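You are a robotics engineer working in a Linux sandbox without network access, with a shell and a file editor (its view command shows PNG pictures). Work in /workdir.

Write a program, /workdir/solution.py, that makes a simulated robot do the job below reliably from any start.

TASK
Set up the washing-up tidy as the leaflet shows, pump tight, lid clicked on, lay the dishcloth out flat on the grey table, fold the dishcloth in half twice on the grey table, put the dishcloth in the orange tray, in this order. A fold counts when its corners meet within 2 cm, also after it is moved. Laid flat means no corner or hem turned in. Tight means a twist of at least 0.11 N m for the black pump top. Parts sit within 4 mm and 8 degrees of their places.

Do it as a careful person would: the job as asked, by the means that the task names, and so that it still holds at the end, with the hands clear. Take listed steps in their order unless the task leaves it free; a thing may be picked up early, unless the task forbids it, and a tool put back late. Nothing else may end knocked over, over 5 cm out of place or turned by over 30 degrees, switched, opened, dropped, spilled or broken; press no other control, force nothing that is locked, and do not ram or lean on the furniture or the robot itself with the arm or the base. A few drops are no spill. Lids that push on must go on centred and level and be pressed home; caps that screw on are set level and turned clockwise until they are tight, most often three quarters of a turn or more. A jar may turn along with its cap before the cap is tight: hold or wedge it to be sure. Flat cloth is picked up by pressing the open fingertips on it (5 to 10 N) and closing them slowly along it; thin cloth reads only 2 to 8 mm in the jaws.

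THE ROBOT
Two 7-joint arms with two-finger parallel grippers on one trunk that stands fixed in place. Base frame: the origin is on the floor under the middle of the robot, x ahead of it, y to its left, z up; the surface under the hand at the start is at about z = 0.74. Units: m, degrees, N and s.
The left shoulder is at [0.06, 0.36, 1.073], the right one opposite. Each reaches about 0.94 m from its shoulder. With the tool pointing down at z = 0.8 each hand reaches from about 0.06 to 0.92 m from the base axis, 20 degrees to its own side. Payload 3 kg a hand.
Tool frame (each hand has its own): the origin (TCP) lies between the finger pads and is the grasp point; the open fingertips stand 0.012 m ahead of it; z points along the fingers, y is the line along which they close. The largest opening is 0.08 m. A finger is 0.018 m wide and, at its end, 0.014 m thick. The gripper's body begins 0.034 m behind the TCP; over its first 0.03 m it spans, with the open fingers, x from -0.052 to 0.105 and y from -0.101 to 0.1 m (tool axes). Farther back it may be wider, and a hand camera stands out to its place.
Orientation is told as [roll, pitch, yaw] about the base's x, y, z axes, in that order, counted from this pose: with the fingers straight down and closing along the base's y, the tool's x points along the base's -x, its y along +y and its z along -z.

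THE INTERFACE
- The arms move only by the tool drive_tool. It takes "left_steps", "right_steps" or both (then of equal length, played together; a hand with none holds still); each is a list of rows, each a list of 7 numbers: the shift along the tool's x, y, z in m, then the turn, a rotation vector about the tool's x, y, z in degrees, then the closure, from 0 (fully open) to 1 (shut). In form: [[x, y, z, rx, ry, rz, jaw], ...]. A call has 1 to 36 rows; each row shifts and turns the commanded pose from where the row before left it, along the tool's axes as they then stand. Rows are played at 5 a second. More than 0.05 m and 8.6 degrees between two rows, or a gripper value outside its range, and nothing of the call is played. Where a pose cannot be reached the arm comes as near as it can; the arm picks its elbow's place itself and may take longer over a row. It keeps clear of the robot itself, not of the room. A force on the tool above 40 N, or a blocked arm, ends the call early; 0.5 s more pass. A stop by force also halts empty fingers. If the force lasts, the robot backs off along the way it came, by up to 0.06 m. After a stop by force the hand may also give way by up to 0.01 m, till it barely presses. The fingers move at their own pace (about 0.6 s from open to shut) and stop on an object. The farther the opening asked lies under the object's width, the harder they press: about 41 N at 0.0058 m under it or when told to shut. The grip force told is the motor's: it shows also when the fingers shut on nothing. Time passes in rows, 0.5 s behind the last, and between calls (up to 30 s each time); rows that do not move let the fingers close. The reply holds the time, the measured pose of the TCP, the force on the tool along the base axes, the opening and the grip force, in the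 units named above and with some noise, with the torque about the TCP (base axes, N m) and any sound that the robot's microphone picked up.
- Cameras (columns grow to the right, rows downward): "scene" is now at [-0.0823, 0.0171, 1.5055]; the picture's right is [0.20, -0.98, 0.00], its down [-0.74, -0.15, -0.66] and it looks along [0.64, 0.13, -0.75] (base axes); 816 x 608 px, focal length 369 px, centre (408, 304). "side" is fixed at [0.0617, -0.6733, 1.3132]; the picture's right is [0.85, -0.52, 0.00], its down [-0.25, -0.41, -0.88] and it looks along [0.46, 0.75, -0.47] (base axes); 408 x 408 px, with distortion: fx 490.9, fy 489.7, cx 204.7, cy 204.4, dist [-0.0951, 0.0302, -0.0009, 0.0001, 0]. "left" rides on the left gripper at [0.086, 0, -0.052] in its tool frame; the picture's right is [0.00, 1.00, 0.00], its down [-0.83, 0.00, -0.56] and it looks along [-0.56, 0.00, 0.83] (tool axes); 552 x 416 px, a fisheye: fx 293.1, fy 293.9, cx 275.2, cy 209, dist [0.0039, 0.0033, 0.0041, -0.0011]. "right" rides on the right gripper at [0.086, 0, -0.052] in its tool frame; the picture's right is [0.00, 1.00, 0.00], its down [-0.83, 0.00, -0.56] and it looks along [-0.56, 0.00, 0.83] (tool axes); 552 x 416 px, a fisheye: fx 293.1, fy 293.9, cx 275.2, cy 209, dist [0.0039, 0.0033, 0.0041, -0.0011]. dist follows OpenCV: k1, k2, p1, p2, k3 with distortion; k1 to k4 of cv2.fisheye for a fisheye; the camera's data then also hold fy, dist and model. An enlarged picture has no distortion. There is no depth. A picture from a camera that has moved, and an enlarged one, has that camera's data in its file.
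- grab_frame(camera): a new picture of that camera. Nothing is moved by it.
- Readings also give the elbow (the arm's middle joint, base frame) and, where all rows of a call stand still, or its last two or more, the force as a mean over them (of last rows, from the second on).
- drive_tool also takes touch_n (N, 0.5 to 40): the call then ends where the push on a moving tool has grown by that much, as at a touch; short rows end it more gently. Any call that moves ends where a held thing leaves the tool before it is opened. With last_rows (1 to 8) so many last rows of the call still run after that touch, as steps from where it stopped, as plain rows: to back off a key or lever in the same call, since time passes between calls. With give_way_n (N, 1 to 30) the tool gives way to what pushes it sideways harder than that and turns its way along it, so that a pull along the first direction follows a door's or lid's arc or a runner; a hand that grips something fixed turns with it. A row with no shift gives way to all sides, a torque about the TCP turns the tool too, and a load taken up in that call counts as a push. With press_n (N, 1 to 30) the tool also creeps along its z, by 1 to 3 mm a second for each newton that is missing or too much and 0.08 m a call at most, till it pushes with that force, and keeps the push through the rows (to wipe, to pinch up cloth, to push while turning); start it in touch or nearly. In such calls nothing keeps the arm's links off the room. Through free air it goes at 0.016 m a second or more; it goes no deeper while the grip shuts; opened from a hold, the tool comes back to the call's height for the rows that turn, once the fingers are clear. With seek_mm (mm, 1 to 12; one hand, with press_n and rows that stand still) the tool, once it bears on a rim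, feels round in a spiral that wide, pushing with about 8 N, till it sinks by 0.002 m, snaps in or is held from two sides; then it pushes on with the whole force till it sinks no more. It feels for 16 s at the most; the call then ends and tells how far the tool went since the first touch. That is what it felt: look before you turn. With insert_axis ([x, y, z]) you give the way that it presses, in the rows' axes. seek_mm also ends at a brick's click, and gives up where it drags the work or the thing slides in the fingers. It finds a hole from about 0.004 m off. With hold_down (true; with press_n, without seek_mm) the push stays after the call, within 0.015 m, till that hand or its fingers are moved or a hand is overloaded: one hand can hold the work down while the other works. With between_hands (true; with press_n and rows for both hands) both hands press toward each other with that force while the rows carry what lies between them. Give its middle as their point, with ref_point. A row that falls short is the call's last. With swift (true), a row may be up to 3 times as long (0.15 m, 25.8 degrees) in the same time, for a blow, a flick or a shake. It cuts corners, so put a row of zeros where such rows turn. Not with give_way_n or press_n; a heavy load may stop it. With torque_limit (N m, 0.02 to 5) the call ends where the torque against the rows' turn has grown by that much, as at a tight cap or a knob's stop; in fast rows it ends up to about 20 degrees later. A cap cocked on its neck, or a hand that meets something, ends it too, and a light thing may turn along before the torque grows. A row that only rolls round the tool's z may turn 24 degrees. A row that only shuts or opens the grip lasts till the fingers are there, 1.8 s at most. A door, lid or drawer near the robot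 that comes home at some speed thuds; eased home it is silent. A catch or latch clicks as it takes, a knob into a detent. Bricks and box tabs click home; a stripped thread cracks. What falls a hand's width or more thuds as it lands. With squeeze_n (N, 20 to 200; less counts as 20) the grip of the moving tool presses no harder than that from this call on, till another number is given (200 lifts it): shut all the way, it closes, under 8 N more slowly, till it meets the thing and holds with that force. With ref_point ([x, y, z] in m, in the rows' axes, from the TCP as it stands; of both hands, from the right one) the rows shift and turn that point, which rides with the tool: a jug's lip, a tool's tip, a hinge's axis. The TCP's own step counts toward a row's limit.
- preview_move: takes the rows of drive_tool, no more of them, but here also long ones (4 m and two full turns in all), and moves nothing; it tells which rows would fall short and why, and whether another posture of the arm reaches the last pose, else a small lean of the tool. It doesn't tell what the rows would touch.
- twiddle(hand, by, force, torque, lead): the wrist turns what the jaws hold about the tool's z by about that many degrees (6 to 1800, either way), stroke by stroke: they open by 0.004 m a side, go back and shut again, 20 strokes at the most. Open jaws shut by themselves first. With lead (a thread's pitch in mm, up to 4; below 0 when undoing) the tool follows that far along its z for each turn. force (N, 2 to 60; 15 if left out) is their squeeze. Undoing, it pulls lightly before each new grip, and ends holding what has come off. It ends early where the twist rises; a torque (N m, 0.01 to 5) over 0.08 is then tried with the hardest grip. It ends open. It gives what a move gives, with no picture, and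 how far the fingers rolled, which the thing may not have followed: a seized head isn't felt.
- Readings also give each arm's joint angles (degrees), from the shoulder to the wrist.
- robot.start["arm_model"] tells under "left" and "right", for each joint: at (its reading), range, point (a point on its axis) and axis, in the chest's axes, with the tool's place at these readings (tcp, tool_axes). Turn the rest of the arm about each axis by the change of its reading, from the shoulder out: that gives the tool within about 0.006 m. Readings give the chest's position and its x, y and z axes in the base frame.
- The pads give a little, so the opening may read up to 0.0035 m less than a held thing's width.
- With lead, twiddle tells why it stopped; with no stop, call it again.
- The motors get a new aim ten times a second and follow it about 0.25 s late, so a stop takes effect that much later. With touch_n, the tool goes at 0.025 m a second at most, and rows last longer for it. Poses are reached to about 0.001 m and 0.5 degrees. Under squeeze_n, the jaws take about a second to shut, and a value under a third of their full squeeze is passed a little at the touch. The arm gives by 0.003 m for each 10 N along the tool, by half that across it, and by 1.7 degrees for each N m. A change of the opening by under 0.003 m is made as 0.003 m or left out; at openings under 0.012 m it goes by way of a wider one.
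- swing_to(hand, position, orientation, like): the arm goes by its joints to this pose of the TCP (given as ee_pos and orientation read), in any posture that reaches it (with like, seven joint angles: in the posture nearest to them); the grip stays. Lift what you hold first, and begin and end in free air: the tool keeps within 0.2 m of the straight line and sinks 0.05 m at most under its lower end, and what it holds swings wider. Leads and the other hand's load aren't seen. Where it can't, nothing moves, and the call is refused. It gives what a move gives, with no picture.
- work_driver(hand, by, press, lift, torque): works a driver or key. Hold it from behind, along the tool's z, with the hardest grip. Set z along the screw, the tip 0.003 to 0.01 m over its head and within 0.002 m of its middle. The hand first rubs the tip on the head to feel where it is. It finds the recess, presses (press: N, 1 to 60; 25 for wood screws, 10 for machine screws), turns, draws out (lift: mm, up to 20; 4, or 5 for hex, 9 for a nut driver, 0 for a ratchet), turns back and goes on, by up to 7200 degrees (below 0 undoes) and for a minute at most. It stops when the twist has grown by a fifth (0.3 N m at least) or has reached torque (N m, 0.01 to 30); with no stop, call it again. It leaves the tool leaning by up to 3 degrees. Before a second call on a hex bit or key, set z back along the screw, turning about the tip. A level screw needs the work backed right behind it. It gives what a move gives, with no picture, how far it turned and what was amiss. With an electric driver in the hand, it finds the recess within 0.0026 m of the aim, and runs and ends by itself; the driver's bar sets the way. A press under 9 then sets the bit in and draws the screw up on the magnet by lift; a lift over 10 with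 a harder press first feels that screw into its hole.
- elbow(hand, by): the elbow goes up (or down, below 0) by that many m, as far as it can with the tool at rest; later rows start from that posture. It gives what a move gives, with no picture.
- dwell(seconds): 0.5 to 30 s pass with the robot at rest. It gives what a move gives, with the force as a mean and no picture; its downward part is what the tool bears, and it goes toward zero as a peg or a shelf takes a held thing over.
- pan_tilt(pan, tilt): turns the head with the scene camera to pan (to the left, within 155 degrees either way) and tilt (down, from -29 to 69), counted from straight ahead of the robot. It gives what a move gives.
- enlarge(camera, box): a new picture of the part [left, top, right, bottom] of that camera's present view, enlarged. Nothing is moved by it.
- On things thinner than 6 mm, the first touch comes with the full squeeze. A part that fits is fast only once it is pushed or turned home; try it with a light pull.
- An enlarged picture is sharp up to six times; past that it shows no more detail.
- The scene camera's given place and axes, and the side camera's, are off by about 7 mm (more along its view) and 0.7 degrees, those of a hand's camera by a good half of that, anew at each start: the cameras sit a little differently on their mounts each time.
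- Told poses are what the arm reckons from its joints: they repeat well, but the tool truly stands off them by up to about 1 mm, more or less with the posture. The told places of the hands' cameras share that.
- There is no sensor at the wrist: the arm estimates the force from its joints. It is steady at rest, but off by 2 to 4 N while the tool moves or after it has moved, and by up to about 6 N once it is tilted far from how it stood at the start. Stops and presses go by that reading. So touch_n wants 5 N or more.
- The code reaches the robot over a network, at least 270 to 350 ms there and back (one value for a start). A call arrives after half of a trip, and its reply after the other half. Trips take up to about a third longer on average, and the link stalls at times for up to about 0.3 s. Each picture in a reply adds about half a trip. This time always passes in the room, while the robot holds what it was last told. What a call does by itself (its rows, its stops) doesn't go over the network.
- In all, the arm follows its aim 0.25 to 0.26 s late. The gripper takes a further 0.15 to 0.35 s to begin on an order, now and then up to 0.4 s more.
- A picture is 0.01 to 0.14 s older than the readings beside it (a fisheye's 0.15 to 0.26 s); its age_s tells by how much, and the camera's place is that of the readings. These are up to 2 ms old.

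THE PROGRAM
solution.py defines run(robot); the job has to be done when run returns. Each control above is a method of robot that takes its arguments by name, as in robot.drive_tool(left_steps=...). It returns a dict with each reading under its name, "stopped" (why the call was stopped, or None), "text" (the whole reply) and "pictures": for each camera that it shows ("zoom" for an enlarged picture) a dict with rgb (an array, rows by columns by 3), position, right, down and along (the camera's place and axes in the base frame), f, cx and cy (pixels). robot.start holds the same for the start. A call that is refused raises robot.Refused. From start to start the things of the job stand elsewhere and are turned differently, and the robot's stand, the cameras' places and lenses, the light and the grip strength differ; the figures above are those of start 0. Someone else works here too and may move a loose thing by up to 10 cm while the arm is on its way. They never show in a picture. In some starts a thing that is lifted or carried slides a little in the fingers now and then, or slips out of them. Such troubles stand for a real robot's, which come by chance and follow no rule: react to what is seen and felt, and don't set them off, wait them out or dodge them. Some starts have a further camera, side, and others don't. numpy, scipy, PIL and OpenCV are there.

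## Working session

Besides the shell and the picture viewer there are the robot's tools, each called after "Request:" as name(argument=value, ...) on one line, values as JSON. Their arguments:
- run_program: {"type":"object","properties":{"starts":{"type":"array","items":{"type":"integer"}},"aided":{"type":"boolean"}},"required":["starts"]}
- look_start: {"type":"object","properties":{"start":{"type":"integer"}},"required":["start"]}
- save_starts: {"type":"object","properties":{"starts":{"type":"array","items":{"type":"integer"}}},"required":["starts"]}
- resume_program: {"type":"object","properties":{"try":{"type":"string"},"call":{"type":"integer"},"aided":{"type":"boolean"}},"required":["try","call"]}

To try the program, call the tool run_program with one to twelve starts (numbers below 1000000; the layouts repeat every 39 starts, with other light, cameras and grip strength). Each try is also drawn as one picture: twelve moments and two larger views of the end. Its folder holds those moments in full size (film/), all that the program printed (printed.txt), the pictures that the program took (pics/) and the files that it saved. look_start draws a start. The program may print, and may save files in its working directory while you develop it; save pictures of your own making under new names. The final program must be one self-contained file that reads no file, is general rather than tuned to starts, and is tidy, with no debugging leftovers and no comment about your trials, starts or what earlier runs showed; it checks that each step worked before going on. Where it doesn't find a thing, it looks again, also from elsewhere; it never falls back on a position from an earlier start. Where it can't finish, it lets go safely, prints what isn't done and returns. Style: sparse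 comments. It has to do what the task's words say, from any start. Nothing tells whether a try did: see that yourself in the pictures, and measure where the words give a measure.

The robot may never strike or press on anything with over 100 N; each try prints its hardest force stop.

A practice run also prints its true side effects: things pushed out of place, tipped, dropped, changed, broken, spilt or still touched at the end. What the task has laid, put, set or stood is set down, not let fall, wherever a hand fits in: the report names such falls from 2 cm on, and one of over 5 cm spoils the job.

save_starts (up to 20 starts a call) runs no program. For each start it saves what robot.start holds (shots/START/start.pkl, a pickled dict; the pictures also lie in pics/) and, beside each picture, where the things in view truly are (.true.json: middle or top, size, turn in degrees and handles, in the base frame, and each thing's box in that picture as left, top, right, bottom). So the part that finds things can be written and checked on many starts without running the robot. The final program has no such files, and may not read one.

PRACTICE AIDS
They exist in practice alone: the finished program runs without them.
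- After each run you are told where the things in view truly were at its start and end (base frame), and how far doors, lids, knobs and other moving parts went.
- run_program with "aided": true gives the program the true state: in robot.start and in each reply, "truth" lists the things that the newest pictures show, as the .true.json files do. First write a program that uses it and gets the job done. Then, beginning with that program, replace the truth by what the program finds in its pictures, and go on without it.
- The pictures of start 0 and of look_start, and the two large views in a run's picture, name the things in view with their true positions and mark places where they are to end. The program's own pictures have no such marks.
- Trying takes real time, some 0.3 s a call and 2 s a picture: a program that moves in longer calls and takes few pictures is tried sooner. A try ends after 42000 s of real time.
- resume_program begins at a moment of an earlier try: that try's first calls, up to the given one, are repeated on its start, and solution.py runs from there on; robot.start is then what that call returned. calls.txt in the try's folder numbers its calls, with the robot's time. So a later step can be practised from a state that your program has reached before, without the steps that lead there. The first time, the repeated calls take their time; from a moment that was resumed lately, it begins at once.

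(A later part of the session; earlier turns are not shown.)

```bash
cd /workdir; cat src/e_sheet.py src/g_courses.py
```

```text
# ---------------------------------------------------------------- seeing the cloth

# The cloth's own frame has x along a short hem and y along a long one; corners are numbered anticlockwise.
CLOTH = vec(0.275, 0.33)
CORNERS = np.array([(0, 0), (1, 0), (1, 1), (0, 1)]) * CLOTH
Tip = namedtuple('Tip', 'pos inward fill misfit')


def soft(depth):
    return np.clip(depth / 0.003 + 0.5, 0, 1)


def plaid(points):
    """Greenness of the cloth at points of its own frame: 1 in the checks, 0 beside it."""
    inside = soft(CLOTH / 2 - np.abs(points - CLOTH / 2)).prod(-1)
    check = soft(np.abs(wrap(points - (0.002, 0.0313), vec(0.0346, 0.0341))) - 0.0037).prod(-1)
    return (inside * (0.26 + 0.74 * check)).astype(np.float32)


def patch(number, along, inward):
    """The pattern on a grid that is counted from one of the corners."""
    return plaid(CORNERS[number] + along[:, None, None] * heading(90 * number)[:2] + inward[:, None] * heading(90 * number + 90)[:2])


def sides_of(quad):
    return norm(np.roll(quad, -1, 0) - quad)


def matched(quad, model):
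    """The same corners, in the order of the model's."""
    return min((np.roll(quad, n, 0) for n in range(4)), key=lambda q: norm(q - q.mean(0) - model + model.mean(0)).sum())


class Outline:
    """The cloth as seen from above, in a level picture of 1 mm pixels."""
    STEP = 0.001

    def __init__(self, view, centre):
        self.grid = ground_grid(at_height(centre, TABLE + 0.003), 0.3, self.STEP)
        self.image = view.sample(self.grid)  #DEV
        red, green, blue = np.log(cv2.GaussianBlur(view.sample(self.grid), (0, 0), 0.9) + 6).transpose(2, 0, 1)
        tint, warmth = green - (red + blue) / 2, green - red
        grey = (np.abs(tint - 0.015) < 0.05) & (np.abs(warmth) < 0.25) & (green > 3.5)
        if grey.any():
            tint, warmth = tint - np.median(tint[grey]), warmth - np.median(warmth[grey])
        checks = cv2.morphologyEx(((tint > 0.17) & (warmth > 0.15)).astype(np.uint8), cv2.MORPH_OPEN, disc(1))
        if checks.sum() < 2000:
            raise Trouble('the dishcloth is not in view')
        mask = cv2.dilate(checks, disc(10)) & (tint > 0.05) & (warmth > 0.03)
        mask = cv2.morphologyEx(cv2.morphologyEx(mask, cv2.MORPH_CLOSE, disc(4)), cv2.MORPH_OPEN, disc(2))
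        contour = max(cv2.findContours(mask, cv2.RETR_EXTERNAL, cv2.CHAIN_APPROX_NONE)[0], key=cv2.contourArea)
        self.mask = cv2.drawContours(np.zeros_like(mask), [contour], 0, 1, -1)
        self.green = (np.clip(tint / np.median(tint[checks > 0]), 0, 1) * cv2.dilate(self.mask, disc(3))).astype(np.float32)
        self.index = contour[:, 0, 1], contour[:, 0, 0]
        self.edge = self.grid[self.index]
        self.share = self.mask.sum() * self.STEP ** 2 / CLOTH.prod()
        self.centre = self.grid[self.mask > 0].mean(0)
        self.whole = view.shows(self.edge) and 0 < contour.min() and contour.max() < len(mask) - 1

    def at(self, points):
        pixels = ((self.grid[0, 0] - points) / self.STEP).astype(np.float32)
        return cv2.remap(self.green, pixels[..., 1], pixels[..., 0], cv2.INTER_LINEAR)

    def spheres(self):
        return balls(self.grid[::25, ::25][self.mask[::25, ::25] > 0] + 0.008 * UP, 0.02)

    def corner(self, pos, inward):
        """How unlike a corner of the cloth this place is, and the place and bisector that fit best."""
        line, search = np.arange(-10, 53) * self.STEP, np.arange(-20, 59) * self.STEP
        weight = (1 / (1 + (np.hypot(*np.meshgrid(line, line)) / 0.05) ** 4)).astype(np.float32)
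        patches = [patch(number, line, line) for number in range(4)]
        found = []
        for angle in inward + np.arange(-24, 25, 3):
            a, b = heading(angle - 45), heading(angle + 45)
            seen = self.at(pos + search[:, None, None] * a + search[None, :, None] * b)
            for pattern in patches + [p.T.copy() for p in patches]:
                misfit, _, (j, i), _ = cv2.minMaxLoc(cv2.matchTemplate(seen, pattern, cv2.TM_SQDIFF, mask=weight))
                found.append((np.sqrt(max(misfit, 0) / (weight ** 2).sum()), pos + (search[i] - line[0]) * a + (search[j] - line[0]) * b, angle))
        return min(found, key=lambda f: f[0])

    def tips(self):
        kernel = disc(20).astype(np.float32)
        fill = cv2.filter2D(self.mask.astype(np.float32), -1, kernel / kernel.sum())[self.index]
        tips = []
        for i in np.flatnonzero((fill <= ndimage.minimum_filter1d(fill, 31, mode='wrap')) & (fill < 0.44)):
            pos = self.edge[i]
            if all(norm(pos - tip.pos) > 0.015 for tip in tips):
                inward = bearing(self.grid[(self.mask > 0) & (norm(self.grid - pos) < 0.025)].mean(0) - pos)
                misfit, *fitted = self.corner(pos, inward)
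                tips.append(Tip(*(fitted if misfit < 0.2 else (pos, inward)), fill[i], misfit))
        return tips

    def border(self):
        """The outline in even steps, anticlockwise, with its direction and how unlike a hem the cloth is there."""
        smooth = ndimage.gaussian_filter1d(self.edge, 4, axis=0, mode='wrap')
        smooth = smooth[::1 if np.cross(smooth, np.roll(smooth, -1, 0))[:, 2].sum() > 0 else -1]
        along = np.r_[0, np.cumsum(norm(np.diff(smooth, axis=0)))]
        line = np.stack([np.interp(np.arange(0, along[-1], self.STEP), along, c) for c in smooth.T], -1)
        ahead = unit(ndimage.gaussian_filter1d(line, 7, axis=0, order=1, mode='wrap'))
        strip = line[:, None] + np.arange(-11, 44)[:, None] * self.STEP * np.cross(UP, ahead)[:, None]
        seen = self.at(np.pad(strip, ((20, 19), (0, 0), (0, 0)), mode='wrap'))
        patterns = [patch(number, np.arange(first, first + 40) * self.STEP, np.arange(-6, 38) * self.STEP) for number in range(4) for first in range(100, 134, 2)]
        misfit = np.min([cv2.matchTemplate(seen, pattern, cv2.TM_SQDIFF).min(1) for pattern in patterns], 0)
        return line, ahead, np.sqrt(np.maximum(misfit, 0) / patterns[0].size)

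    def hems(self):
        """Pairs of tips, clockwise, each with a score for being the two ends of one hem."""
        tips, (line, ahead, misfit) = self.tips(), self.border()
        places = np.array([norm(line - tip.pos).argmin() for tip in tips])
        dents = np.maximum(wrap(bearing(ahead) - bearing(np.roll(ahead, -1, 0))), 0) / 100
        pairs = []
        for first, place in zip(tips, places):
            steps = (places - place) % len(line)
            for second, count in zip(tips, steps):
                if 150 < count < 380 and norm(first.pos - second.pos) > 0.125:
                    arc = np.arange(place + 20, place + count - 20) % len(line)
                    kinks = sum(0.44 - tip.fill for tip, n in zip(tips, steps) if 15 < n < count - 15)
                    ends = np.sort([(tip.misfit, tip.fill) for tip in (first, second)], 0) * [(3, 3), (5, 22)]
                    score = 13 - ends.sum() - 12 * np.minimum(misfit[arc], 0.3).mean() - dents[arc].sum() - 3 * kinks - 0.023 * max(250 - count, 0)
                    pairs.append((score, second, first))
        return sorted(pairs, key=lambda pair: -pair[0])

    def quad(self):
        """Where straight lines fitted to the four sides meet: near left, near right, far right, far left."""
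        rect = cv2.boxPoints(cv2.minAreaRect((self.edge[:, :2] * 1000).astype(np.float32))) / 1000
        lines = []
        for a, b in zip(rect, np.roll(rect, -1, 0)):
            along = unit(b - a)
            out = vec(along[1], -along[0])
            s, d = (self.edge[:, :2] - a) @ along / norm(b - a), (self.edge[:, :2] - a) @ out
            side = (s > 0.15) & (s < 0.85) & (np.abs(d) < 0.04)
            slope, offset = np.polyfit(s[side], d[side], 1) if side.sum() > 20 else (0, 0)
            lines.append((a + offset * out, b - a + slope * out))
        quad = np.array([vec(p + u * np.linalg.solve(np.c_[u, -v], q - p)[0], TABLE) for (p, u), (q, v) in zip(lines, lines[1:] + lines[:1])])
        quad = quad[np.argsort(bearing(quad - quad.mean(0)))]
        return np.roll(quad, -(np.roll(quad, -1, 0) - quad)[:, 1].argmin(), 0)

    def near_side(self):
        """The quad, narrowed to where its near side really is straight."""
        quad = self.quad()
        along = unit(quad[1] - quad[0])
        offsets = self.edge - quad[0]
        reach = (offsets @ along)[np.abs(offsets @ np.cross(UP, along)) < 0.008]
        return np.clip([reach.min(initial=1), reach.max(initial=0)], 0, sides_of(quad)[0])

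    def flaw(self):
        """The worst of the signs that the cloth is not flat, each as a share of what passes."""
        quad, (line, _, misfit) = self.quad(), self.border()
        inward = bearing(unit(np.roll(quad, 1, 0) - quad) + unit(np.roll(quad, -1, 0) - quad))
        signs = [(1 - self.share) / 0.05, np.abs(np.sort(sides_of(quad)) - np.repeat(CLOTH, 2)).max() / 0.008,
                 misfit[norm(line[:, None] - quad).min(1) > 0.035].max() / 0.23, *(self.corner(*c)[0] / 0.15 for c in zip(quad, inward))]
        log('   flaws', np.round(signs, 2), np.round(sides_of(quad) * 1000))  #DEV
        return max(signs)
# ---------------------------------------------------------------- courses for one hand or both

# A way is a list of marks; the jaws close along the bearing `closing`, and `pace` is the length of a row.
Mark = namedtuple('Mark', 'pos closing tilt gap pace')
Step = namedtuple('Step', 'pos axes gap pace')
Course = namedtuple('Course', 'cost steps tag station', defaults=[None, None])
AWKWARD = 19


def steps_of(hand, way, flip, lean=0.0):
    """The fingertips tilt toward the closing bearing and lean to its left; high up, they also lean to keep the wrist in easy reach."""
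    pos, closing, tilt, gap, pace = (np.array(column, float) for column in zip(*way))
    ahead, height = heading(closing), pos[:, 2] - TABLE
    axes = spin(tilt[:, None] * np.cross(ahead, UP)) @ spin((lean * ahead.T).T) @ spin((closing + flip)[:, None] * UP) @ tool_axes(0)
    wrist = pos - 0.207 * axes[..., 2] - hand.chain.points[0]
    far = np.clip(norm(wrist) - 0.755, 0, 0.1) * np.clip((height - 0.05) / 0.05, 0, 1)
    near = np.clip(0.28 - wrist[:, 0], 0, 0.11) * np.clip((height - 0.08) / 0.12, 0, 1)
    ease = far[:, None] * unit(np.cross(wrist, UP)) + near[:, None] * LEFT
    return list(map(Step, pos, spin(300 * ease * (gap == 0)[:, None]) @ axes, gap, pace))


def refined(pos, axes):
    """Paths (first index) with poses put in so that no step is long, and where the given poses now are."""
    more, given = [(pos[0], axes[0])], [0]
    for i in range(len(pos) - 1):
        shift, turn = pos[i + 1] - pos[i], spin_of(axes[i + 1] @ np.swapaxes(axes[i], -1, -2))
        count = int(np.ceil(max(norm(shift).max() / 0.05, norm(turn).max() / 12) - 0.001))
        more += [(pos[i] + n / count * shift, spin(n / count * turn) @ axes[i]) for n in range(1, count + 1)]
        given.append(len(more) - 1)
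    return *map(np.array, zip(*more)), np.array(given)


class Crew:
    """Chooses among courses and plays them. A plan gives a course for each hand that takes part."""

    def __init__(self, body, room):
        self.body, self.room, self.hands = body, room, (body.left, body.right)

    def rank(self, hand, courses, without):
        """The courses that the arm follows best, their costs, and the room that they take at each step."""
        level, *solids = self.room.solids('cloth', *without)
        options = [(c.steps[0].pos, c.steps[0].axes, c.cost, n) for n, c in enumerate(courses)]
        stations = hand.stations(options, [level] + solids, courses[0].steps[0].gap, 0.05, alone=True, keep=len(options))
        if not stations:
            raise Trouble(f'the {hand.name} hand cannot get there')
        poses = [[(s.above, s.axes)] + courses[s.tag].steps for s in stations]
        pos, axes, given = refined(*(np.array([[pose[i] for pose in row] for row in poses]).swapaxes(0, 1) for i in range(2)))
        q, fine = hand.chain.follow(np.array([s.q for s in stations]), pos, axes)
        cost = (np.array([s.cost for s in stations]) + np.maximum(20 - hand.chain.leeway(q).min(0), 0) / 10
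                + np.maximum(50 - q[..., 3].min(0), 0) / 6 + np.maximum(10 - np.abs(q[..., 5]).min(0), 0) / 3 + 40 * ~fine.all(0))
        order = np.argsort(cost)
        keep = order[np.sort(np.unique([stations[i].tag for i in order], return_index=True)[1])][:48]
        q, pos, axes = q[:, keep], pos[:, keep], axes[:, keep]
        table = box(vec(self.room.front + 0.5, 0, TABLE - 0.1), (1, 2, 0.2))
        fingers = np.array([carried(finger_spheres(step.gap), pos[i], axes[i]) for step, i in zip(courses[0].steps, given[1:])])
        room = np.vstack([clearance(solids + [table], hand.chain.spheres(q)) / 2, clearance(solids + [table], carried(PALM, pos, axes)),
                          clearance(solids, fingers)]).min(0)
        ranked = [courses[stations[i].tag]._replace(station=stations[i]) for i in keep]
        return ranked, cost[keep] + crowding(room) + 40 * (room < 0.003), hand.hull(q[given])

    def together(self, courses, *without):
        """The cheapest plan for both hands, from a function that lists a hand's courses."""
        (lefts, left_costs, left_hulls), (rights, right_costs, right_hulls) = (self.rank(hand, courses(hand), without) for hand in self.hands)
        apart = np.array([separation(left_hulls[:, i, None], right_hulls).min(0) for i in range(len(lefts))])
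        costs = left_costs[:, None] + right_costs + crowding(apart / 2) + 40 * (apart < 0.004)
        i, j = np.unravel_index(costs.argmin(), costs.shape)
        log('   PLAN both %.1f' % costs[i, j], lefts[i].tag, rights[j].tag, 'apart %.3f' % apart[i, j])  #DEV
        if costs[i, j] > AWKWARD:
            raise Trouble('the hands cannot do that together')
        return dict(zip(self.hands, (lefts[i], rights[j])))

    def alone(self, courses, *without, hands=None):
        best = AWKWARD, None
        for hand in hands or self.hands:
            try:
                ranked, costs, _ = self.rank(hand, courses(hand), without)
            except Trouble:
                continue
            if costs.min() < best[0]:
                best = costs.min(), {hand: ranked[costs.argmin()]}
        if not best[1]:
            raise Trouble('neither hand can do that')
        log('   PLAN %s %.1f' % (next(iter(best[1])).name, best[0]), next(iter(best[1].values())).tag)  #DEV
        return best[1]

    def arrive(self, plan):
        """The hands come one after the other, a little wide of their places, and then to their first steps."""
        self.body.play({hand: [(*hand.aim, 1 - course.steps[0].gap / OPEN)] for hand, course in plan.items()})
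        middle, hands = np.mean([course.station.pos for course in plan.values()], 0), list(plan)[::-1]
        hands[0].other.park(self.room.solids())
        for hand in hands:
            station = plan[hand].station
            aside = station.above + 0.04 * unit(at_height(station.pos - middle, 0)) + 0.02 * UP
            q = hand.chain.approach(station.q, aside, station.axes, 5)
            if norm(hand.chain.pose(q)[0] - aside) < 0.001 and q[3] > 30 and hand.chain.leeway(q) > 3:
                station = station._replace(above=aside, q=q)
            hand.swing([station], self.room.solids())
        self.play({hand: [c.steps[0]._replace(pos=c.station.above), c.steps[0]] for hand, c in plan.items()})

    def play(self, steps, **options):
        """Gives whether a touch has ended the steps; where the cloth slips out, they go on."""
        paths = {hand: [(*hand.aim, hand.jaw)] for hand in steps}
        for goals in zip(*steps.values()):
            goals = dict(zip(steps, goals))
            count = max(max(len(hand.path(goal.pos, goal.axes, goal.pace, 8.0, start=paths[hand][-1])),
                            abs(OPEN * (1 - paths[hand][-1][2]) - goal.gap) / (2 * goal.pace)) for hand, goal in goals.items())
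            for hand, goal in goals.items():
                poses = hand.path(goal.pos, goal.axes, 1, 180, round(count), paths[hand][-1])
                jaws = np.linspace(paths[hand][-1][2], 1 - goal.gap / OPEN, len(poses) + 1)[1:]
                paths[hand] += [(pos, axes, jaw) for (pos, axes, _), jaw in zip(poses, jaws)]
        stopped = self.body.play({hand: path[1:] for hand, path in paths.items()}, **options)['stopped'] or ''
        if 'left the tool' in stopped:
            log('   SLIP')  #DEV
            for hand in steps:
                hand.jaw = 1.0
            done = 1 + np.argmin([norm(step.pos - hand.pos) + 10 * step.gap for step in steps[hand]])
            return done < len(steps[hand]) and self.play({hand: rest[done:] for hand, rest in steps.items()}, **options)
        if stopped and 'touch_n' not in options:
            raise Trouble('a hand was stopped: ' + stopped)
        return bool(stopped)

    def perform(self, plan, first, last=None, **options):
        return self.play({hand: course.steps[first:last] for hand, course in plan.items()}, **options)

    def bear(self, plan, force, last):
        """Goes down to the second step till each hand bears with about that force, and on to the last step at that height."""
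        rest = {hand: hand.force[2] for hand in plan}
        sinks = {hand: 0.7 * GIVE * force - 0.009 * norm(hand.axes[:2, 2]) for hand in plan}
        lowered = lambda hand, steps: [step._replace(pos=step.pos - sinks[hand] * UP) for step in steps]
        for _ in range(4):
            self.play({hand: lowered(hand, course.steps[1:2] * 2) for hand, course in plan.items()})
            missing = {hand: force - (hand.force[2] - rest[hand] + (hand.pos[2] - hand.aim.pos[2]) / GIVE) / 2 for hand in plan}
            if max(map(abs, missing.values())) < 0.3 * force + 0.5:
                break
            sinks = {hand: sinks[hand] + GIVE * missing[hand] for hand in plan}
        self.play({hand: lowered(hand, course.steps[2:last]) for hand, course in plan.items()})

    def check_grip(self, plan, least, most):
        """Backs out unless the jaws of each hand are between these openings."""
        if any(hand.gap > most for hand in plan):
            self.body.play({hand: hand.path(count=3) for hand in plan})
        log('   HELD', [hand.gap for hand in plan])  #DEV
        if not all(least < hand.gap < most for hand in plan):
            self.back_out(plan)
            raise Trouble('the grip has missed')

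    def back_out(self, plan):
        self.play({hand: [c.steps[0]._replace(pos=pos) for pos in (hand.pos, c.steps[0].pos, c.station.above)] for hand, c in plan.items()})
```

```bash
cd /workdir; cat src/a_core.py; cat dev/told.py; cat dev/build.py
```

```text
"""Sets up the washing-up tidy, lays the dishcloth flat, folds it twice and puts it in the tray."""
from collections import namedtuple

import cv2
import numpy as np
from scipy import ndimage
from scipy.optimize import least_squares
from scipy.spatial.transform import Rotation

TABLE = 0.74
AHEAD, LEFT, UP = np.eye(3)
OPEN = 0.08
GIVE = 0.00045  # m per N that the arm yields downward


class Trouble(Exception):
    """A step did not work out."""


# ---------------------------------------------------------------- geometry

def vec(*parts):
    return np.hstack(parts).astype(float)


def norm(v):
    return np.linalg.norm(v, axis=-1)


def unit(v):
    return v / np.maximum(norm(v), 1e-12)[..., None]


def wrap(angle, period=360.0):
    return (angle + period / 2) % period - period / 2


def heading(angle):
    a = np.radians(angle)
    return np.stack([np.cos(a), np.sin(a), np.zeros_like(a)], -1)


def bearing(v):
    return np.degrees(np.arctan2(v[..., 1], v[..., 0]))


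def at_height(p, z):
    return vec(p[:2], z)


def spin(rotvec):
    return Rotation.from_rotvec(rotvec, degrees=True).as_matrix()


def spin_of(matrix):
    return Rotation.from_matrix(matrix).as_rotvec(degrees=True)


def tool_axes(yaw, pitch=0.0, roll=0.0):
    return Rotation.from_euler('xyz', [roll, pitch, yaw], degrees=True).as_matrix() * [-1, 1, -1]


def apply(matrix, v):
    return (matrix @ v[..., None])[..., 0]


def spins(rotvecs):
    return spin(rotvecs.reshape(-1, 3)).reshape(rotvecs.shape + (3,))


def lattice(*ranges):
    return np.stack(np.meshgrid(*ranges, indexing='ij'), -1).reshape(-1, len(ranges))


def balls(points, radius=0.0):
    points = np.atleast_2d(points)
    return np.c_[points, np.full(len(points), radius)]


# ---------------------------------------------------------------- obstacles

def box(centre, size, axes=np.eye(3)):
    def distance(points):
        d = np.abs((points - centre) @ axes) - np.asarray(size) / 2
        return norm(np.maximum(d, 0)) + np.minimum(d.max(-1), 0)
    return distance


def cylinder(foot, axis, radius, low, high):
    def distance(points):
        d = points - foot
        along = d @ axis
        across = np.sqrt(np.maximum((d * d).sum(-1) - along ** 2, 0)) - radius
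        beyond = np.maximum(low - along, along - high)
        return np.hypot(np.maximum(across, 0), np.maximum(beyond, 0)) + np.minimum(np.maximum(across, beyond), 0)
    return distance


def half_space(point, normal):
    return lambda points: (points - point) @ normal


def cluster(spheres):
    def distance(points):
        squares = (points ** 2).sum(-1)[..., None] - 2 * points @ spheres[:, :3].T + (spheres[:, :3] ** 2).sum(-1)
        return (np.sqrt(np.maximum(squares, 0)) - spheres[:, 3]).min(-1)
    return distance


def clearance(solids, spheres):
    """Least distance of each set of spheres (..., n, 4) from the solids."""
    least = np.full(spheres.shape[:-2], 1.0)
    for solid in solids:
        least = np.minimum(least, (solid(spheres[..., :3]) - spheres[..., 3]).min(-1))
    return least


def separation(first, second):
    """Least distance between two sets of spheres (..., n, 4)."""
    a, b = first[..., :3], second[..., :3]
    squares = (a ** 2).sum(-1)[..., :, None] - 2 * a @ np.swapaxes(b, -1, -2) + (b ** 2).sum(-1)[..., None, :]
    return (np.sqrt(np.maximum(squares, 0)) - first[..., :, None, 3] - second[..., None, :, 3]).min((-1, -2))


def carried(spheres, pos, axes):
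    centres = spheres[:, :3] @ np.swapaxes(axes, -1, -2) + pos[..., None, :]
    return np.concatenate([centres, np.broadcast_to(spheres[:, 3:], centres.shape[:-1] + (1,))], -1)


def finger_spheres(gap):
    outline = [(0, 0.012), (0.014, 0.012), (0, -0.002), (0.016, -0.002), (0.021, -0.014), (0.027, -0.027)]
    return balls([(x, side * (gap / 2 + y), z) for side in (-1, 1) for x in (-0.009, 0, 0.009) for y, z in outline])


PALM = np.vstack([
    balls(lattice([-0.012, 0.012], np.linspace(-0.093, 0.093, 15), [-0.043]), 0.009),
    balls(lattice([0], np.linspace(-0.082, 0.082, 7), [-0.062, -0.09]), 0.022),
    balls(lattice([-0.043], [-0.008, 0.008], [-0.051, -0.073]), 0.01),
    balls([(0.094, 0, -0.062)], 0.021),
    balls(np.linspace((0.03, 0, -0.09), (0.075, 0, -0.07), 5), 0.009),
    balls(lattice([0], [0], [-0.125, -0.155, -0.2]), 0.046),
    balls(lattice([0], [-0.075, 0.075], [-0.13]), 0.026)])
HULL = np.vstack([PALM[PALM[:, 3] > 0.02], balls(lattice([0], [-0.035, 0, 0.035], [-0.012]), 0.025), balls((-0.038, 0, -0.062), 0.019)])


# ---------------------------------------------------------------- kinematics

class Chain:
    """Kinematics of one arm, for many postures at once (angles in degrees)."""

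    def __init__(self, model, chest, chest_axes, side):
        frame = np.array(chest_axes, float).T
        self.at = np.array(model['at'], float)
        self.low, self.high = np.array(model['range'], float).T
        self.points = np.array(model['point']) @ frame.T + chest
        self.axes = unit(np.array(model['axis']) @ frame.T)
        self.tcp = frame @ model['tcp'] + chest
        self.tool = Rotation.from_matrix(frame @ np.array(model['tool_axes']).T).as_matrix()
        shoulder, _, upper, elbow, wrist, _, last = self.points
        ahead = self.axes[4] * np.sign(self.axes[4] @ (wrist - elbow))
        inward = -side * self.axes[5]
        self.flesh = {
            2: np.vstack([balls(np.linspace(shoulder, upper, 4)[1:], 0.075), balls(elbow + side * 0.05 * self.axes[3], 0.066)]),
            3: np.vstack([balls(elbow - side * 0.05 * self.axes[3], 0.066), balls(wrist - 0.37 * ahead, 0.07)]),
            4: np.vstack([balls([wrist - d * ahead for d in (0.3, 0.24)], 0.064),
                          balls([wrist - d * ahead + s * inward for d, s in ((0.18, 0.04), (0.12, 0.07), (0.06, 0.08))], 0.052),
                          balls(wrist + 0.07 * inward, 0.061)]),
            5: np.vstack([balls(np.linspace(wrist, last - 0.145 * self.tool[:, 2], 3), 0.054), balls(last - 0.045 * self.tool[:, 2], 0.05)])}

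    def links(self, q):
        turn, shift, frames = np.eye(3), np.zeros(3), []
        for i in range(7):
            a = np.radians(q[..., i] - self.at[i])[..., None, None]
            k = np.cross(np.eye(3), self.axes[i])
            step = np.eye(3) + np.sin(a) * k + (1 - np.cos(a)) * (k @ k)
            shift = shift + apply(turn, self.points[i] - step @ self.points[i])
            turn = turn @ step
            frames.append((turn, shift))
        return frames

    def pose(self, q):
        turn, shift = self.links(q)[-1]
        return turn @ self.tcp + shift, turn @ self.tool

    def spheres(self, q):
        frames = self.links(q)
        return np.concatenate([carried(s, frames[i][1], frames[i][0]) for i, s in self.flesh.items()], -2)

    def approach(self, q, pos, axes, rounds, swivel=None):
        """Least joint motion toward the pose; with swivel, the elbow goes that far out of the arm's upright plane."""
        for _ in range(rounds):
            frames = self.links(q)
            points = np.stack([turn @ p + shift for (turn, shift), p in zip(frames, self.points)], -2)
            hinges = np.stack([turn @ a for (turn, _), a in zip(frames, self.axes)], -2)
            turn, shift = frames[-1]
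            now = turn @ self.tcp + shift
            twist = 0.5 * np.cross(turn @ self.tool, axes, axis=-2).sum(-1)
            error = np.concatenate([pos - now, 0.3 * twist], -1)
            slope = np.concatenate([np.cross(hinges, now[..., None, :] - points), 0.3 * hinges], -1)
            if swivel is not None:
                across = unit(np.cross(UP, points[..., 4, :] - self.points[0]))
                out = ((points[..., 3, :] - self.points[0]) * across).sum(-1)
                lever = (np.cross(hinges, points[..., 3:4, :] - points) * across[..., None, :]).sum(-1) * (np.arange(7) < 3)
                error = np.concatenate([error, 0.3 * (swivel - out)[..., None]], -1)
                slope = np.concatenate([slope, 0.3 * lever[..., None]], -1)
            damped = np.swapaxes(slope, -1, -2) @ slope + 2e-5 * np.eye(error.shape[-1])
            step = np.degrees(slope @ np.linalg.solve(damped, error[..., None]))[..., 0]
            q = q + step / np.maximum(np.abs(step).max(-1, keepdims=True) / 25, 1)
        return q

    def solve(self, pos, axes, swivel):
        wrist = pos - 0.207 * axes[..., 2] - self.points[0]
        q = np.zeros(pos.shape[:-1] + (7,)) + [0, 0, 0, 120, 0, 60, 0]
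        q[..., 0] = bearing(wrist) * self.axes[0, 2]
        q[..., 1] = np.interp(norm(wrist[..., :2]), [0.3, 0.55, 0.8], [-35, 5, 65])
        q[..., 3] = np.interp(norm(wrist), [0.3, 0.55, 0.8], [165, 125, 45])
        for _ in range(2):
            turn, _ = self.links(q)[-1]
            now = turn @ self.tool
            rest = np.swapaxes(now, -1, -2) @ axes
            roll = np.degrees(np.arctan2(rest[..., 1, 0] - rest[..., 0, 1], rest[..., 0, 0] + rest[..., 1, 1]))
            q[..., 6] += roll * np.sign(self.axes[6] @ self.tool[:, 2])
            q = self.approach(q, pos, axes, 9, swivel)
        middle = (self.low + self.high) / 2
        return self.approach(middle + wrap(q - middle), pos, axes, 3)

    def follow(self, q, positions, axes):
        """Postures along a path (first index), and for each step whether the arm gets there in comfort."""
        path = []
        for p, a in zip(positions, axes):
            q = self.approach(q, p, a, 3)
            path.append(q)
        path = np.array(path)
        p, a = self.pose(path)
        reached = (norm(p - positions) < 0.001) & (np.abs(a - axes).max((-1, -2)) < 0.01)
        return path, reached & (self.leeway(path) > 3) & (path[..., 3] > 30)

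    def leeway(self, q):
        return np.minimum(q - self.low, self.high - q).min(-1)


# ---------------------------------------------------------------- the robot

Pose = namedtuple('Pose', 'pos axes')
Station = namedtuple('Station', 'cost pos axes above q room tag')


class Hand:
    def __init__(self, body, name, side):
        start = body.robot.start
        self.body, self.name, self.side = body, name, side
        self.chain = Chain(start['arm_model'][name], np.array(start['chest position']), start['chest axes'], side)
        self.load = np.zeros((0, 4))
        self.read(start)
        self.aim = Pose(self.pos, self.axes)
        self.jaw = self.closure

    def read(self, reply):
        if self.name + '_ee_pos' in reply:
            self.pos, angles, self.force, self.torque, self.q = (
                np.array(reply[f'{self.name}_{key}'], float) for key in ('ee_pos', 'orientation', 'ft_force', 'ft_torque', 'joint angles'))
            self.axes = tool_axes(*angles[::-1])
            self.gap = reply[self.name + '_finger_gap']
            self.closure = 1.0 if reply[self.name + '_grasp_force'] > 5 else float(np.clip(1 - self.gap / OPEN, 0, 1))

    @property
    def other(self):
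        return self.body.right if self.side > 0 else self.body.left

    def spheres(self, q, load=None):
        load = self.load if load is None else load
        own = np.vstack([PALM, finger_spheres(self.gap), load])
        return np.concatenate([self.chain.spheres(q), carried(own, *self.chain.pose(q))], -2)

    def hull(self, q):
        return np.concatenate([self.chain.spheres(q), carried(HULL, *self.chain.pose(q))], -2)

    def bulk(self):
        return cluster(self.hull(self.q))

    def stations(self, options, solids, gap, rise, margin=0.003, load=None, near=(), alone=False, keep=40):
        """Ranks tool poses (pos, axes, cost, tag) that can be reached straight down from `rise` above.

        The solids in `near` only have to clear the palm and the arm.
        """
        pos, axes, cost = (np.array([o[i] for o in options], float) for i in range(3))
        fingers = finger_spheres(gap) if load is None else np.vstack([finger_spheres(gap), load])
        solids, near, mate = list(solids), list(near), [] if alone else [self.other.bulk()]
        room = clearance(solids + near, carried(PALM, pos, axes))
        for share in (0, 0.15, 0.4, 1):
            ok = room > margin
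            lifted = pos[ok] + share * rise * UP
            room[ok] = np.minimum(room[ok], clearance(solids, carried(fingers, lifted, axes[ok])))
            if share:
                room[ok] = np.minimum(room[ok], clearance(solids + near, carried(PALM, lifted, axes[ok])))
        wrist = norm(pos - 0.207 * axes[..., 2] - self.chain.points[0])
        usable = np.flatnonzero((room > margin) & (wrist < 0.81))
        order = usable[np.argsort((cost + crowding(room))[usable])]
        found = []
        for first in range(0, len(order), keep):
            swivels = -self.side * np.array([0, 0.07, 0.15, -0.07])
            index = np.repeat(order[first:first + keep], len(swivels))
            swivel = np.tile(swivels, len(index) // len(swivels))
            heights = np.linspace(0, rise, 2 + int(rise / 0.03))[:, None, None] * UP
            q = self.chain.solve(pos[index], axes[index], swivel)
            path, fine = self.chain.follow(q, pos[index] + heights, np.broadcast_to(axes[index], (len(heights),) + axes[index].shape))
            arm_room = clearance(solids + near + mate, self.chain.spheres(path)).min(0)
            hand_room = clearance(mate, carried(PALM, pos[index] + heights, axes[index])).min(0)
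            strain = (np.maximum(15 - self.chain.leeway(path).min(0), 0) / 10 + np.maximum(12 - np.abs(path[..., 5]).min(0), 0) / 6
                      + np.maximum(45 - path[..., 3].min(0), 0) / 15 + np.abs(path[-1] - self.q).max(-1) / 300 + (q[:, 2] / 90) ** 2)
            total = cost[index] + crowding(room[index]) + crowding(np.minimum(arm_room, hand_room) / 2) + strain
            for k in np.flatnonzero(fine.all(0) & (arm_room > margin + 0.003) & (hand_room > 0.01)):
                i = index[k]
                found.append(Station(total[k], pos[i], axes[i], pos[i] + rise * UP, path[-1, k], room[i], options[i][3]))
            if len(found) > 5:
                break
        return sorted(found, key=lambda s: s.cost)

    def swing_room(self, start, end, solids, level):
        """Clearance of a move by the joints, or -1 if it strays or tips what is held."""
        q = np.linspace(start, end, 3 + int(np.abs(end - start).max() / 4))
        pos, axes = self.chain.pose(q)
        line = np.linspace(pos[0], pos[-1], 20)
        stray = norm(pos[:, None] - line).min(1).max() > 0.17 or pos[:, 2].min() < min(pos[0, 2], pos[-1, 2]) - 0.04
        if stray or (level and (axes[:, 2] @ axes[0, 2]).min() < np.cos(np.radians(level))):
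            return -1
        room = clearance(solids, self.spheres(q))
        needed = np.minimum(np.minimum(room[0] + 0.002 * np.arange(len(q)), room[-1] + 0.002 * np.arange(len(q))[::-1]) - 0.003, 0.025)
        return (room - needed).min()

    def route(self, goal, solids, level=None):
        solids = list(solids) + [self.other.bulk()]
        if self.swing_room(self.q, goal, solids, level) > 0:
            return [goal]
        (start_pos, start_axes), (end_pos, end_axes) = self.chain.pose(self.q), self.chain.pose(goal)
        random = np.random.default_rng(0)
        for attempt in range(60):
            count = 1 + attempt % 3
            shares = (np.arange(count) + random.uniform(0.2, 0.8, count) if attempt > 2 else np.arange(count) + 0.5) / count
            q = self.q + shares[:, None] * (goal - self.q)
            pos = start_pos + shares[:, None] * (end_pos - start_pos)
            pos = pos + [0, -0.03 * self.side, 0.03] + random.uniform(-1, 1, (count, 3)) * min(0.004 * attempt, 0.12) + 0.002 * attempt * UP
            axes = self.chain.pose(q)[1]
            if level:
                lean = np.cross(apply(axes, start_axes[2]), UP)
                axes = spin(np.degrees(np.arcsin(np.clip(norm(lean), 0, 1)))[:, None] * unit(lean)) @ axes
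            q = self.chain.approach(q, pos, axes, 8)
            stops = [self.q, *q, goal]
            free = self.chain.leeway(q).min() > 3 and clearance(solids, self.spheres(q)).min() > 0.02
            if free and all(self.swing_room(a, b, solids, level) > 0 for a, b in zip(stops, stops[1:])):
                return stops[1:]
        return None

    def swing(self, stations, solids, level=None):
        """Goes above the first of the stations to which there is a free way."""
        for station in stations[:8]:
            route = self.route(station.q, solids, level)
            if route is None:
                continue
            try:
                for q in route:
                    pos, axes = (station.above, station.axes) if q is route[-1] else self.chain.pose(q)
                    angles = Rotation.from_matrix(axes * [-1, 1, -1]).as_euler('xyz', degrees=True)
                    reply = self.body.call('swing_to', hand=self.name, position=pos.tolist(), orientation=angles.tolist(), like=q.tolist())
                    self.aim = Pose(self.pos, self.axes) if reply['stopped'] else Pose(pos, axes)
                    if reply['stopped']:
                        raise Trouble(f'the {self.name} arm was stopped: {reply["stopped"]}')
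                return station
            except self.body.robot.Refused as e:
                log('   REFUSED', e)  #DEV
                continue
        raise Trouble(f'there is no free way for the {self.name} arm')

    def park(self, solids):
        pos = vec(0.4, 0.36 if self.side > 0 else -0.48, 1.1)
        if norm(self.pos - pos) > 0.03:
            self.swing(self.stations([(pos, tool_axes(yaw), abs(yaw) / 50, None) for yaw in (0, -20, 20)], solids, self.gap, 0.0), solids)

    def rows(self, poses):
        rows = []
        for pos, axes, jaw in poses:
            rows.append([*((pos - self.aim.pos) @ self.aim.axes).tolist(), *spin_of(self.aim.axes.T @ axes).tolist(), float(jaw)])
            self.aim, self.jaw = Pose(pos, axes), float(jaw)
        return rows

    def resync(self, stopped, pressed):
        """Rows count from the commanded pose, which stops and presses shift."""
        if stopped:
            self.aim = Pose(self.pos, self.axes)
            if abs(self.closure - self.jaw) > 0.05:
                self.jaw = self.closure
        elif pressed:
            self.aim = Pose(self.pos - GIVE * self.force[2] * UP, self.aim.axes)
        elif norm(self.force) < 7 and (norm(self.aim.pos - self.pos) > 0.005 or norm(spin_of(self.aim.axes @ self.axes.T)) > 1.5):
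            self.aim = Pose(self.pos, self.axes)

    def path(self, pos=None, axes=None, step=0.03, turn=7.0, count=1, start=None):
        start = start or self.aim
        shift = np.zeros(3) if pos is None else pos - start[0]
        rotvec = np.zeros(3) if axes is None else spin_of(axes @ start[1].T)
        count = int(max(count, np.ceil(norm(shift) / step), np.ceil(norm(rotvec) / turn)))
        return [(start[0] + s * shift, spin(s * rotvec) @ start[1], self.jaw) for s in np.arange(1, count + 1) / count]

    def move(self, pos=None, axes=None, step=0.03, turn=7.0, count=1, **options):
        return self.body.play({self: self.path(pos, axes, step, turn, count)}, **options)

    def set_gap(self, gap, **options):
        self.jaw = float(np.clip(1 - gap / OPEN, 0, 1))
        return self.move(**options)

    def press(self, force, rows, **options):
        return self.move(count=rows, press_n=force, insert_axis=(-UP @ self.axes).tolist(), **options)


def crowding(room):
    return 3 * np.exp(-np.maximum(room, 0) / 0.007)


class Body:
    def __init__(self, robot):
        self.robot = robot
        self.left, self.right = Hand(self, 'left', 1), Hand(self, 'right', -1)
        self.heard = ''

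    def call(self, control, **arguments):
        reply = getattr(self.robot, control)(**arguments)
        self.left.read(reply)
        self.right.read(reply)
        self.heard += str(reply.get('heard') or '')
        trace(self, control, arguments, reply)  #DEV
        return reply

    def play(self, paths, **options):
        rows = {hand.name + '_steps': hand.rows(poses) for hand, poses in paths.items()}
        for first in range(0, len(next(iter(rows.values()))), 36):
            reply = self.call('drive_tool', **{key: r[first:first + 36] for key, r in rows.items()}, **options)
            if reply['stopped']:
                break
        for hand in paths:
            hand.resync(reply['stopped'], 'press_n' in options)
        return reply
NAMES = {'tidy base': 'base', 'brown soap bottle': 'bottle', 'black pump top': 'pump', 'pump block': 'block', 'brush dish': 'dish',
         'round pot brush': 'brush', 'steel tin': 'tin', 'wooden tin lid': 'lid', 'orange tray': 'tray', 'tidy leaflet': 'leaflet'}


def told(name, pose, fit, guess=None):
    t = {NAMES.get(k): v for k, v in _LOG['truth'].items()}.get('base' if 'well' in name else name)
    s = '   SEEN %s fit %.2f at %s yaw %.0f' % (name, fit, pose.pos.round(4), bearing(pose.axes[:, 0 if pose.axes[2, 2] > 0.7 else 2]))
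    if guess is not None: s += ' moved %s' % ((pose.pos - guess.pos)[:2] * 1000).round(1)
    if t:
        c = np.array(t['centre'])
        if 'well' in name: c = c + WELLS[name.split()[0]][0] * heading(t['yaw'])
        p = on(pose, (0.0085, 0, 0.045)) if name == 'pump' else pose.pos
        s += ' err %s true yaw %.0f tilt %.0f foot %.3f' % (((p - c)[:2] * 1000).round(1), t['yaw'], t['tilt'], t['foot_top_z'][0])
    log(s)


def true_cloth():
    c = _LOG['truth'].get('dishcloth')
    return (np.array(c['own_corners']), c['lies_open'], c['top_z']) if c else (np.zeros((4, 3)), 0, 0)


def told_cloth(outline):
    C, op, top = true_cloth()
    _LOG['pic'] = _LOG.get('pic', 0) + 1
    D = norm(C[:, None] - C) * 1000
    log('CLOTH %d share %.2f open %.2f top %.0f' % (_LOG['pic'], outline.share, op, 1000 * (top - TABLE)), ' '.join('(%3.0f %4.0f %2.0f)' % tuple(q) for q in 1000 * (C - TABLE * UP)),
        '| %.0f %.0f %.0f %.0f max %.0f' % (D[0, 1], D[1, 2], D[2, 3], D[3, 0], D.max()), '' if outline.whole else 'CUT')
    if 'runs' not in os.getcwd(): return
    im = np.clip(outline.image[..., ::-1] * 1.3, 0, 255).astype(np.uint8).copy()
    px = lambda p: (int((outline.grid[0, 0, 1] - p[1]) * 1000), int((outline.grid[0, 0, 0] - p[0]) * 1000))
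    if op:
        for i, c in enumerate(C): cv2.circle(im, px(c), 2, (0, 0, 255), -1); cv2.putText(im, str(i), px(c), 0, 0.6, (0, 255, 255))
    _LOG['im'], _LOG['px'] = im, px
    mark()


def mark(*points, text=''):
    if 'im' not in _LOG: return
    for p in points: cv2.circle(_LOG['im'], _LOG['px'](p), 9, (255, 0, 255), 2)
    if text: _LOG['line'] = (_LOG['pic'], _LOG['line'][1] + 1 if _LOG.get('line', (0,))[0] == _LOG['pic'] else 0); cv2.putText(_LOG['im'], text, (80, 520 - 26 * _LOG['line'][1]), 0, 0.8, (0, 255, 255), 2)
    cv2.imwrite('top%02d.jpg' % _LOG['pic'], _LOG['im'][70:530, 70:530])


def told_offer(quad, count, goal):
    C = true_cloth()[0]
    near = [C[norm((C - q)[:, :2]).argmin()] for q in quad[:count]]
    log('   offer off', np.round((quad[:count, 0] - goal[0]) * 1000, 1), 'y %.0f' % (1000 * (quad[:count, 1].mean() - goal[1])), 'true - seen', [np.round((c - q) * 1000).tolist() for c, q in zip(near, quad)])
"""build.py [final] parts...: concatenates src parts into solution.py (or dev/mod.py with 'mod')."""
import sys,re
args=sys.argv[1:]
final='final' in args; mod='mod' in args
parts=[a for a in args if a not in('final','mod')]
out=[]
for i,p in enumerate(parts):
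    s=open('/workdir/'+p).read().strip('\n')
    if final:
        s=re.sub(r'(?ms)^ *#DEV\{.*?#DEV\}\n?','',s)
        s='\n'.join(l for l in s.split('\n') if '#DEV' not in l).replace(' as e:',':')
    out.append(s)
    if i==0 and not final: out.append(open('/workdir/dev/devhead.py').read())
open('/workdir/dev/mod.py' if mod else '/workdir/solution.py','w').write('\n\n\n'.join(out)+'\n')
```

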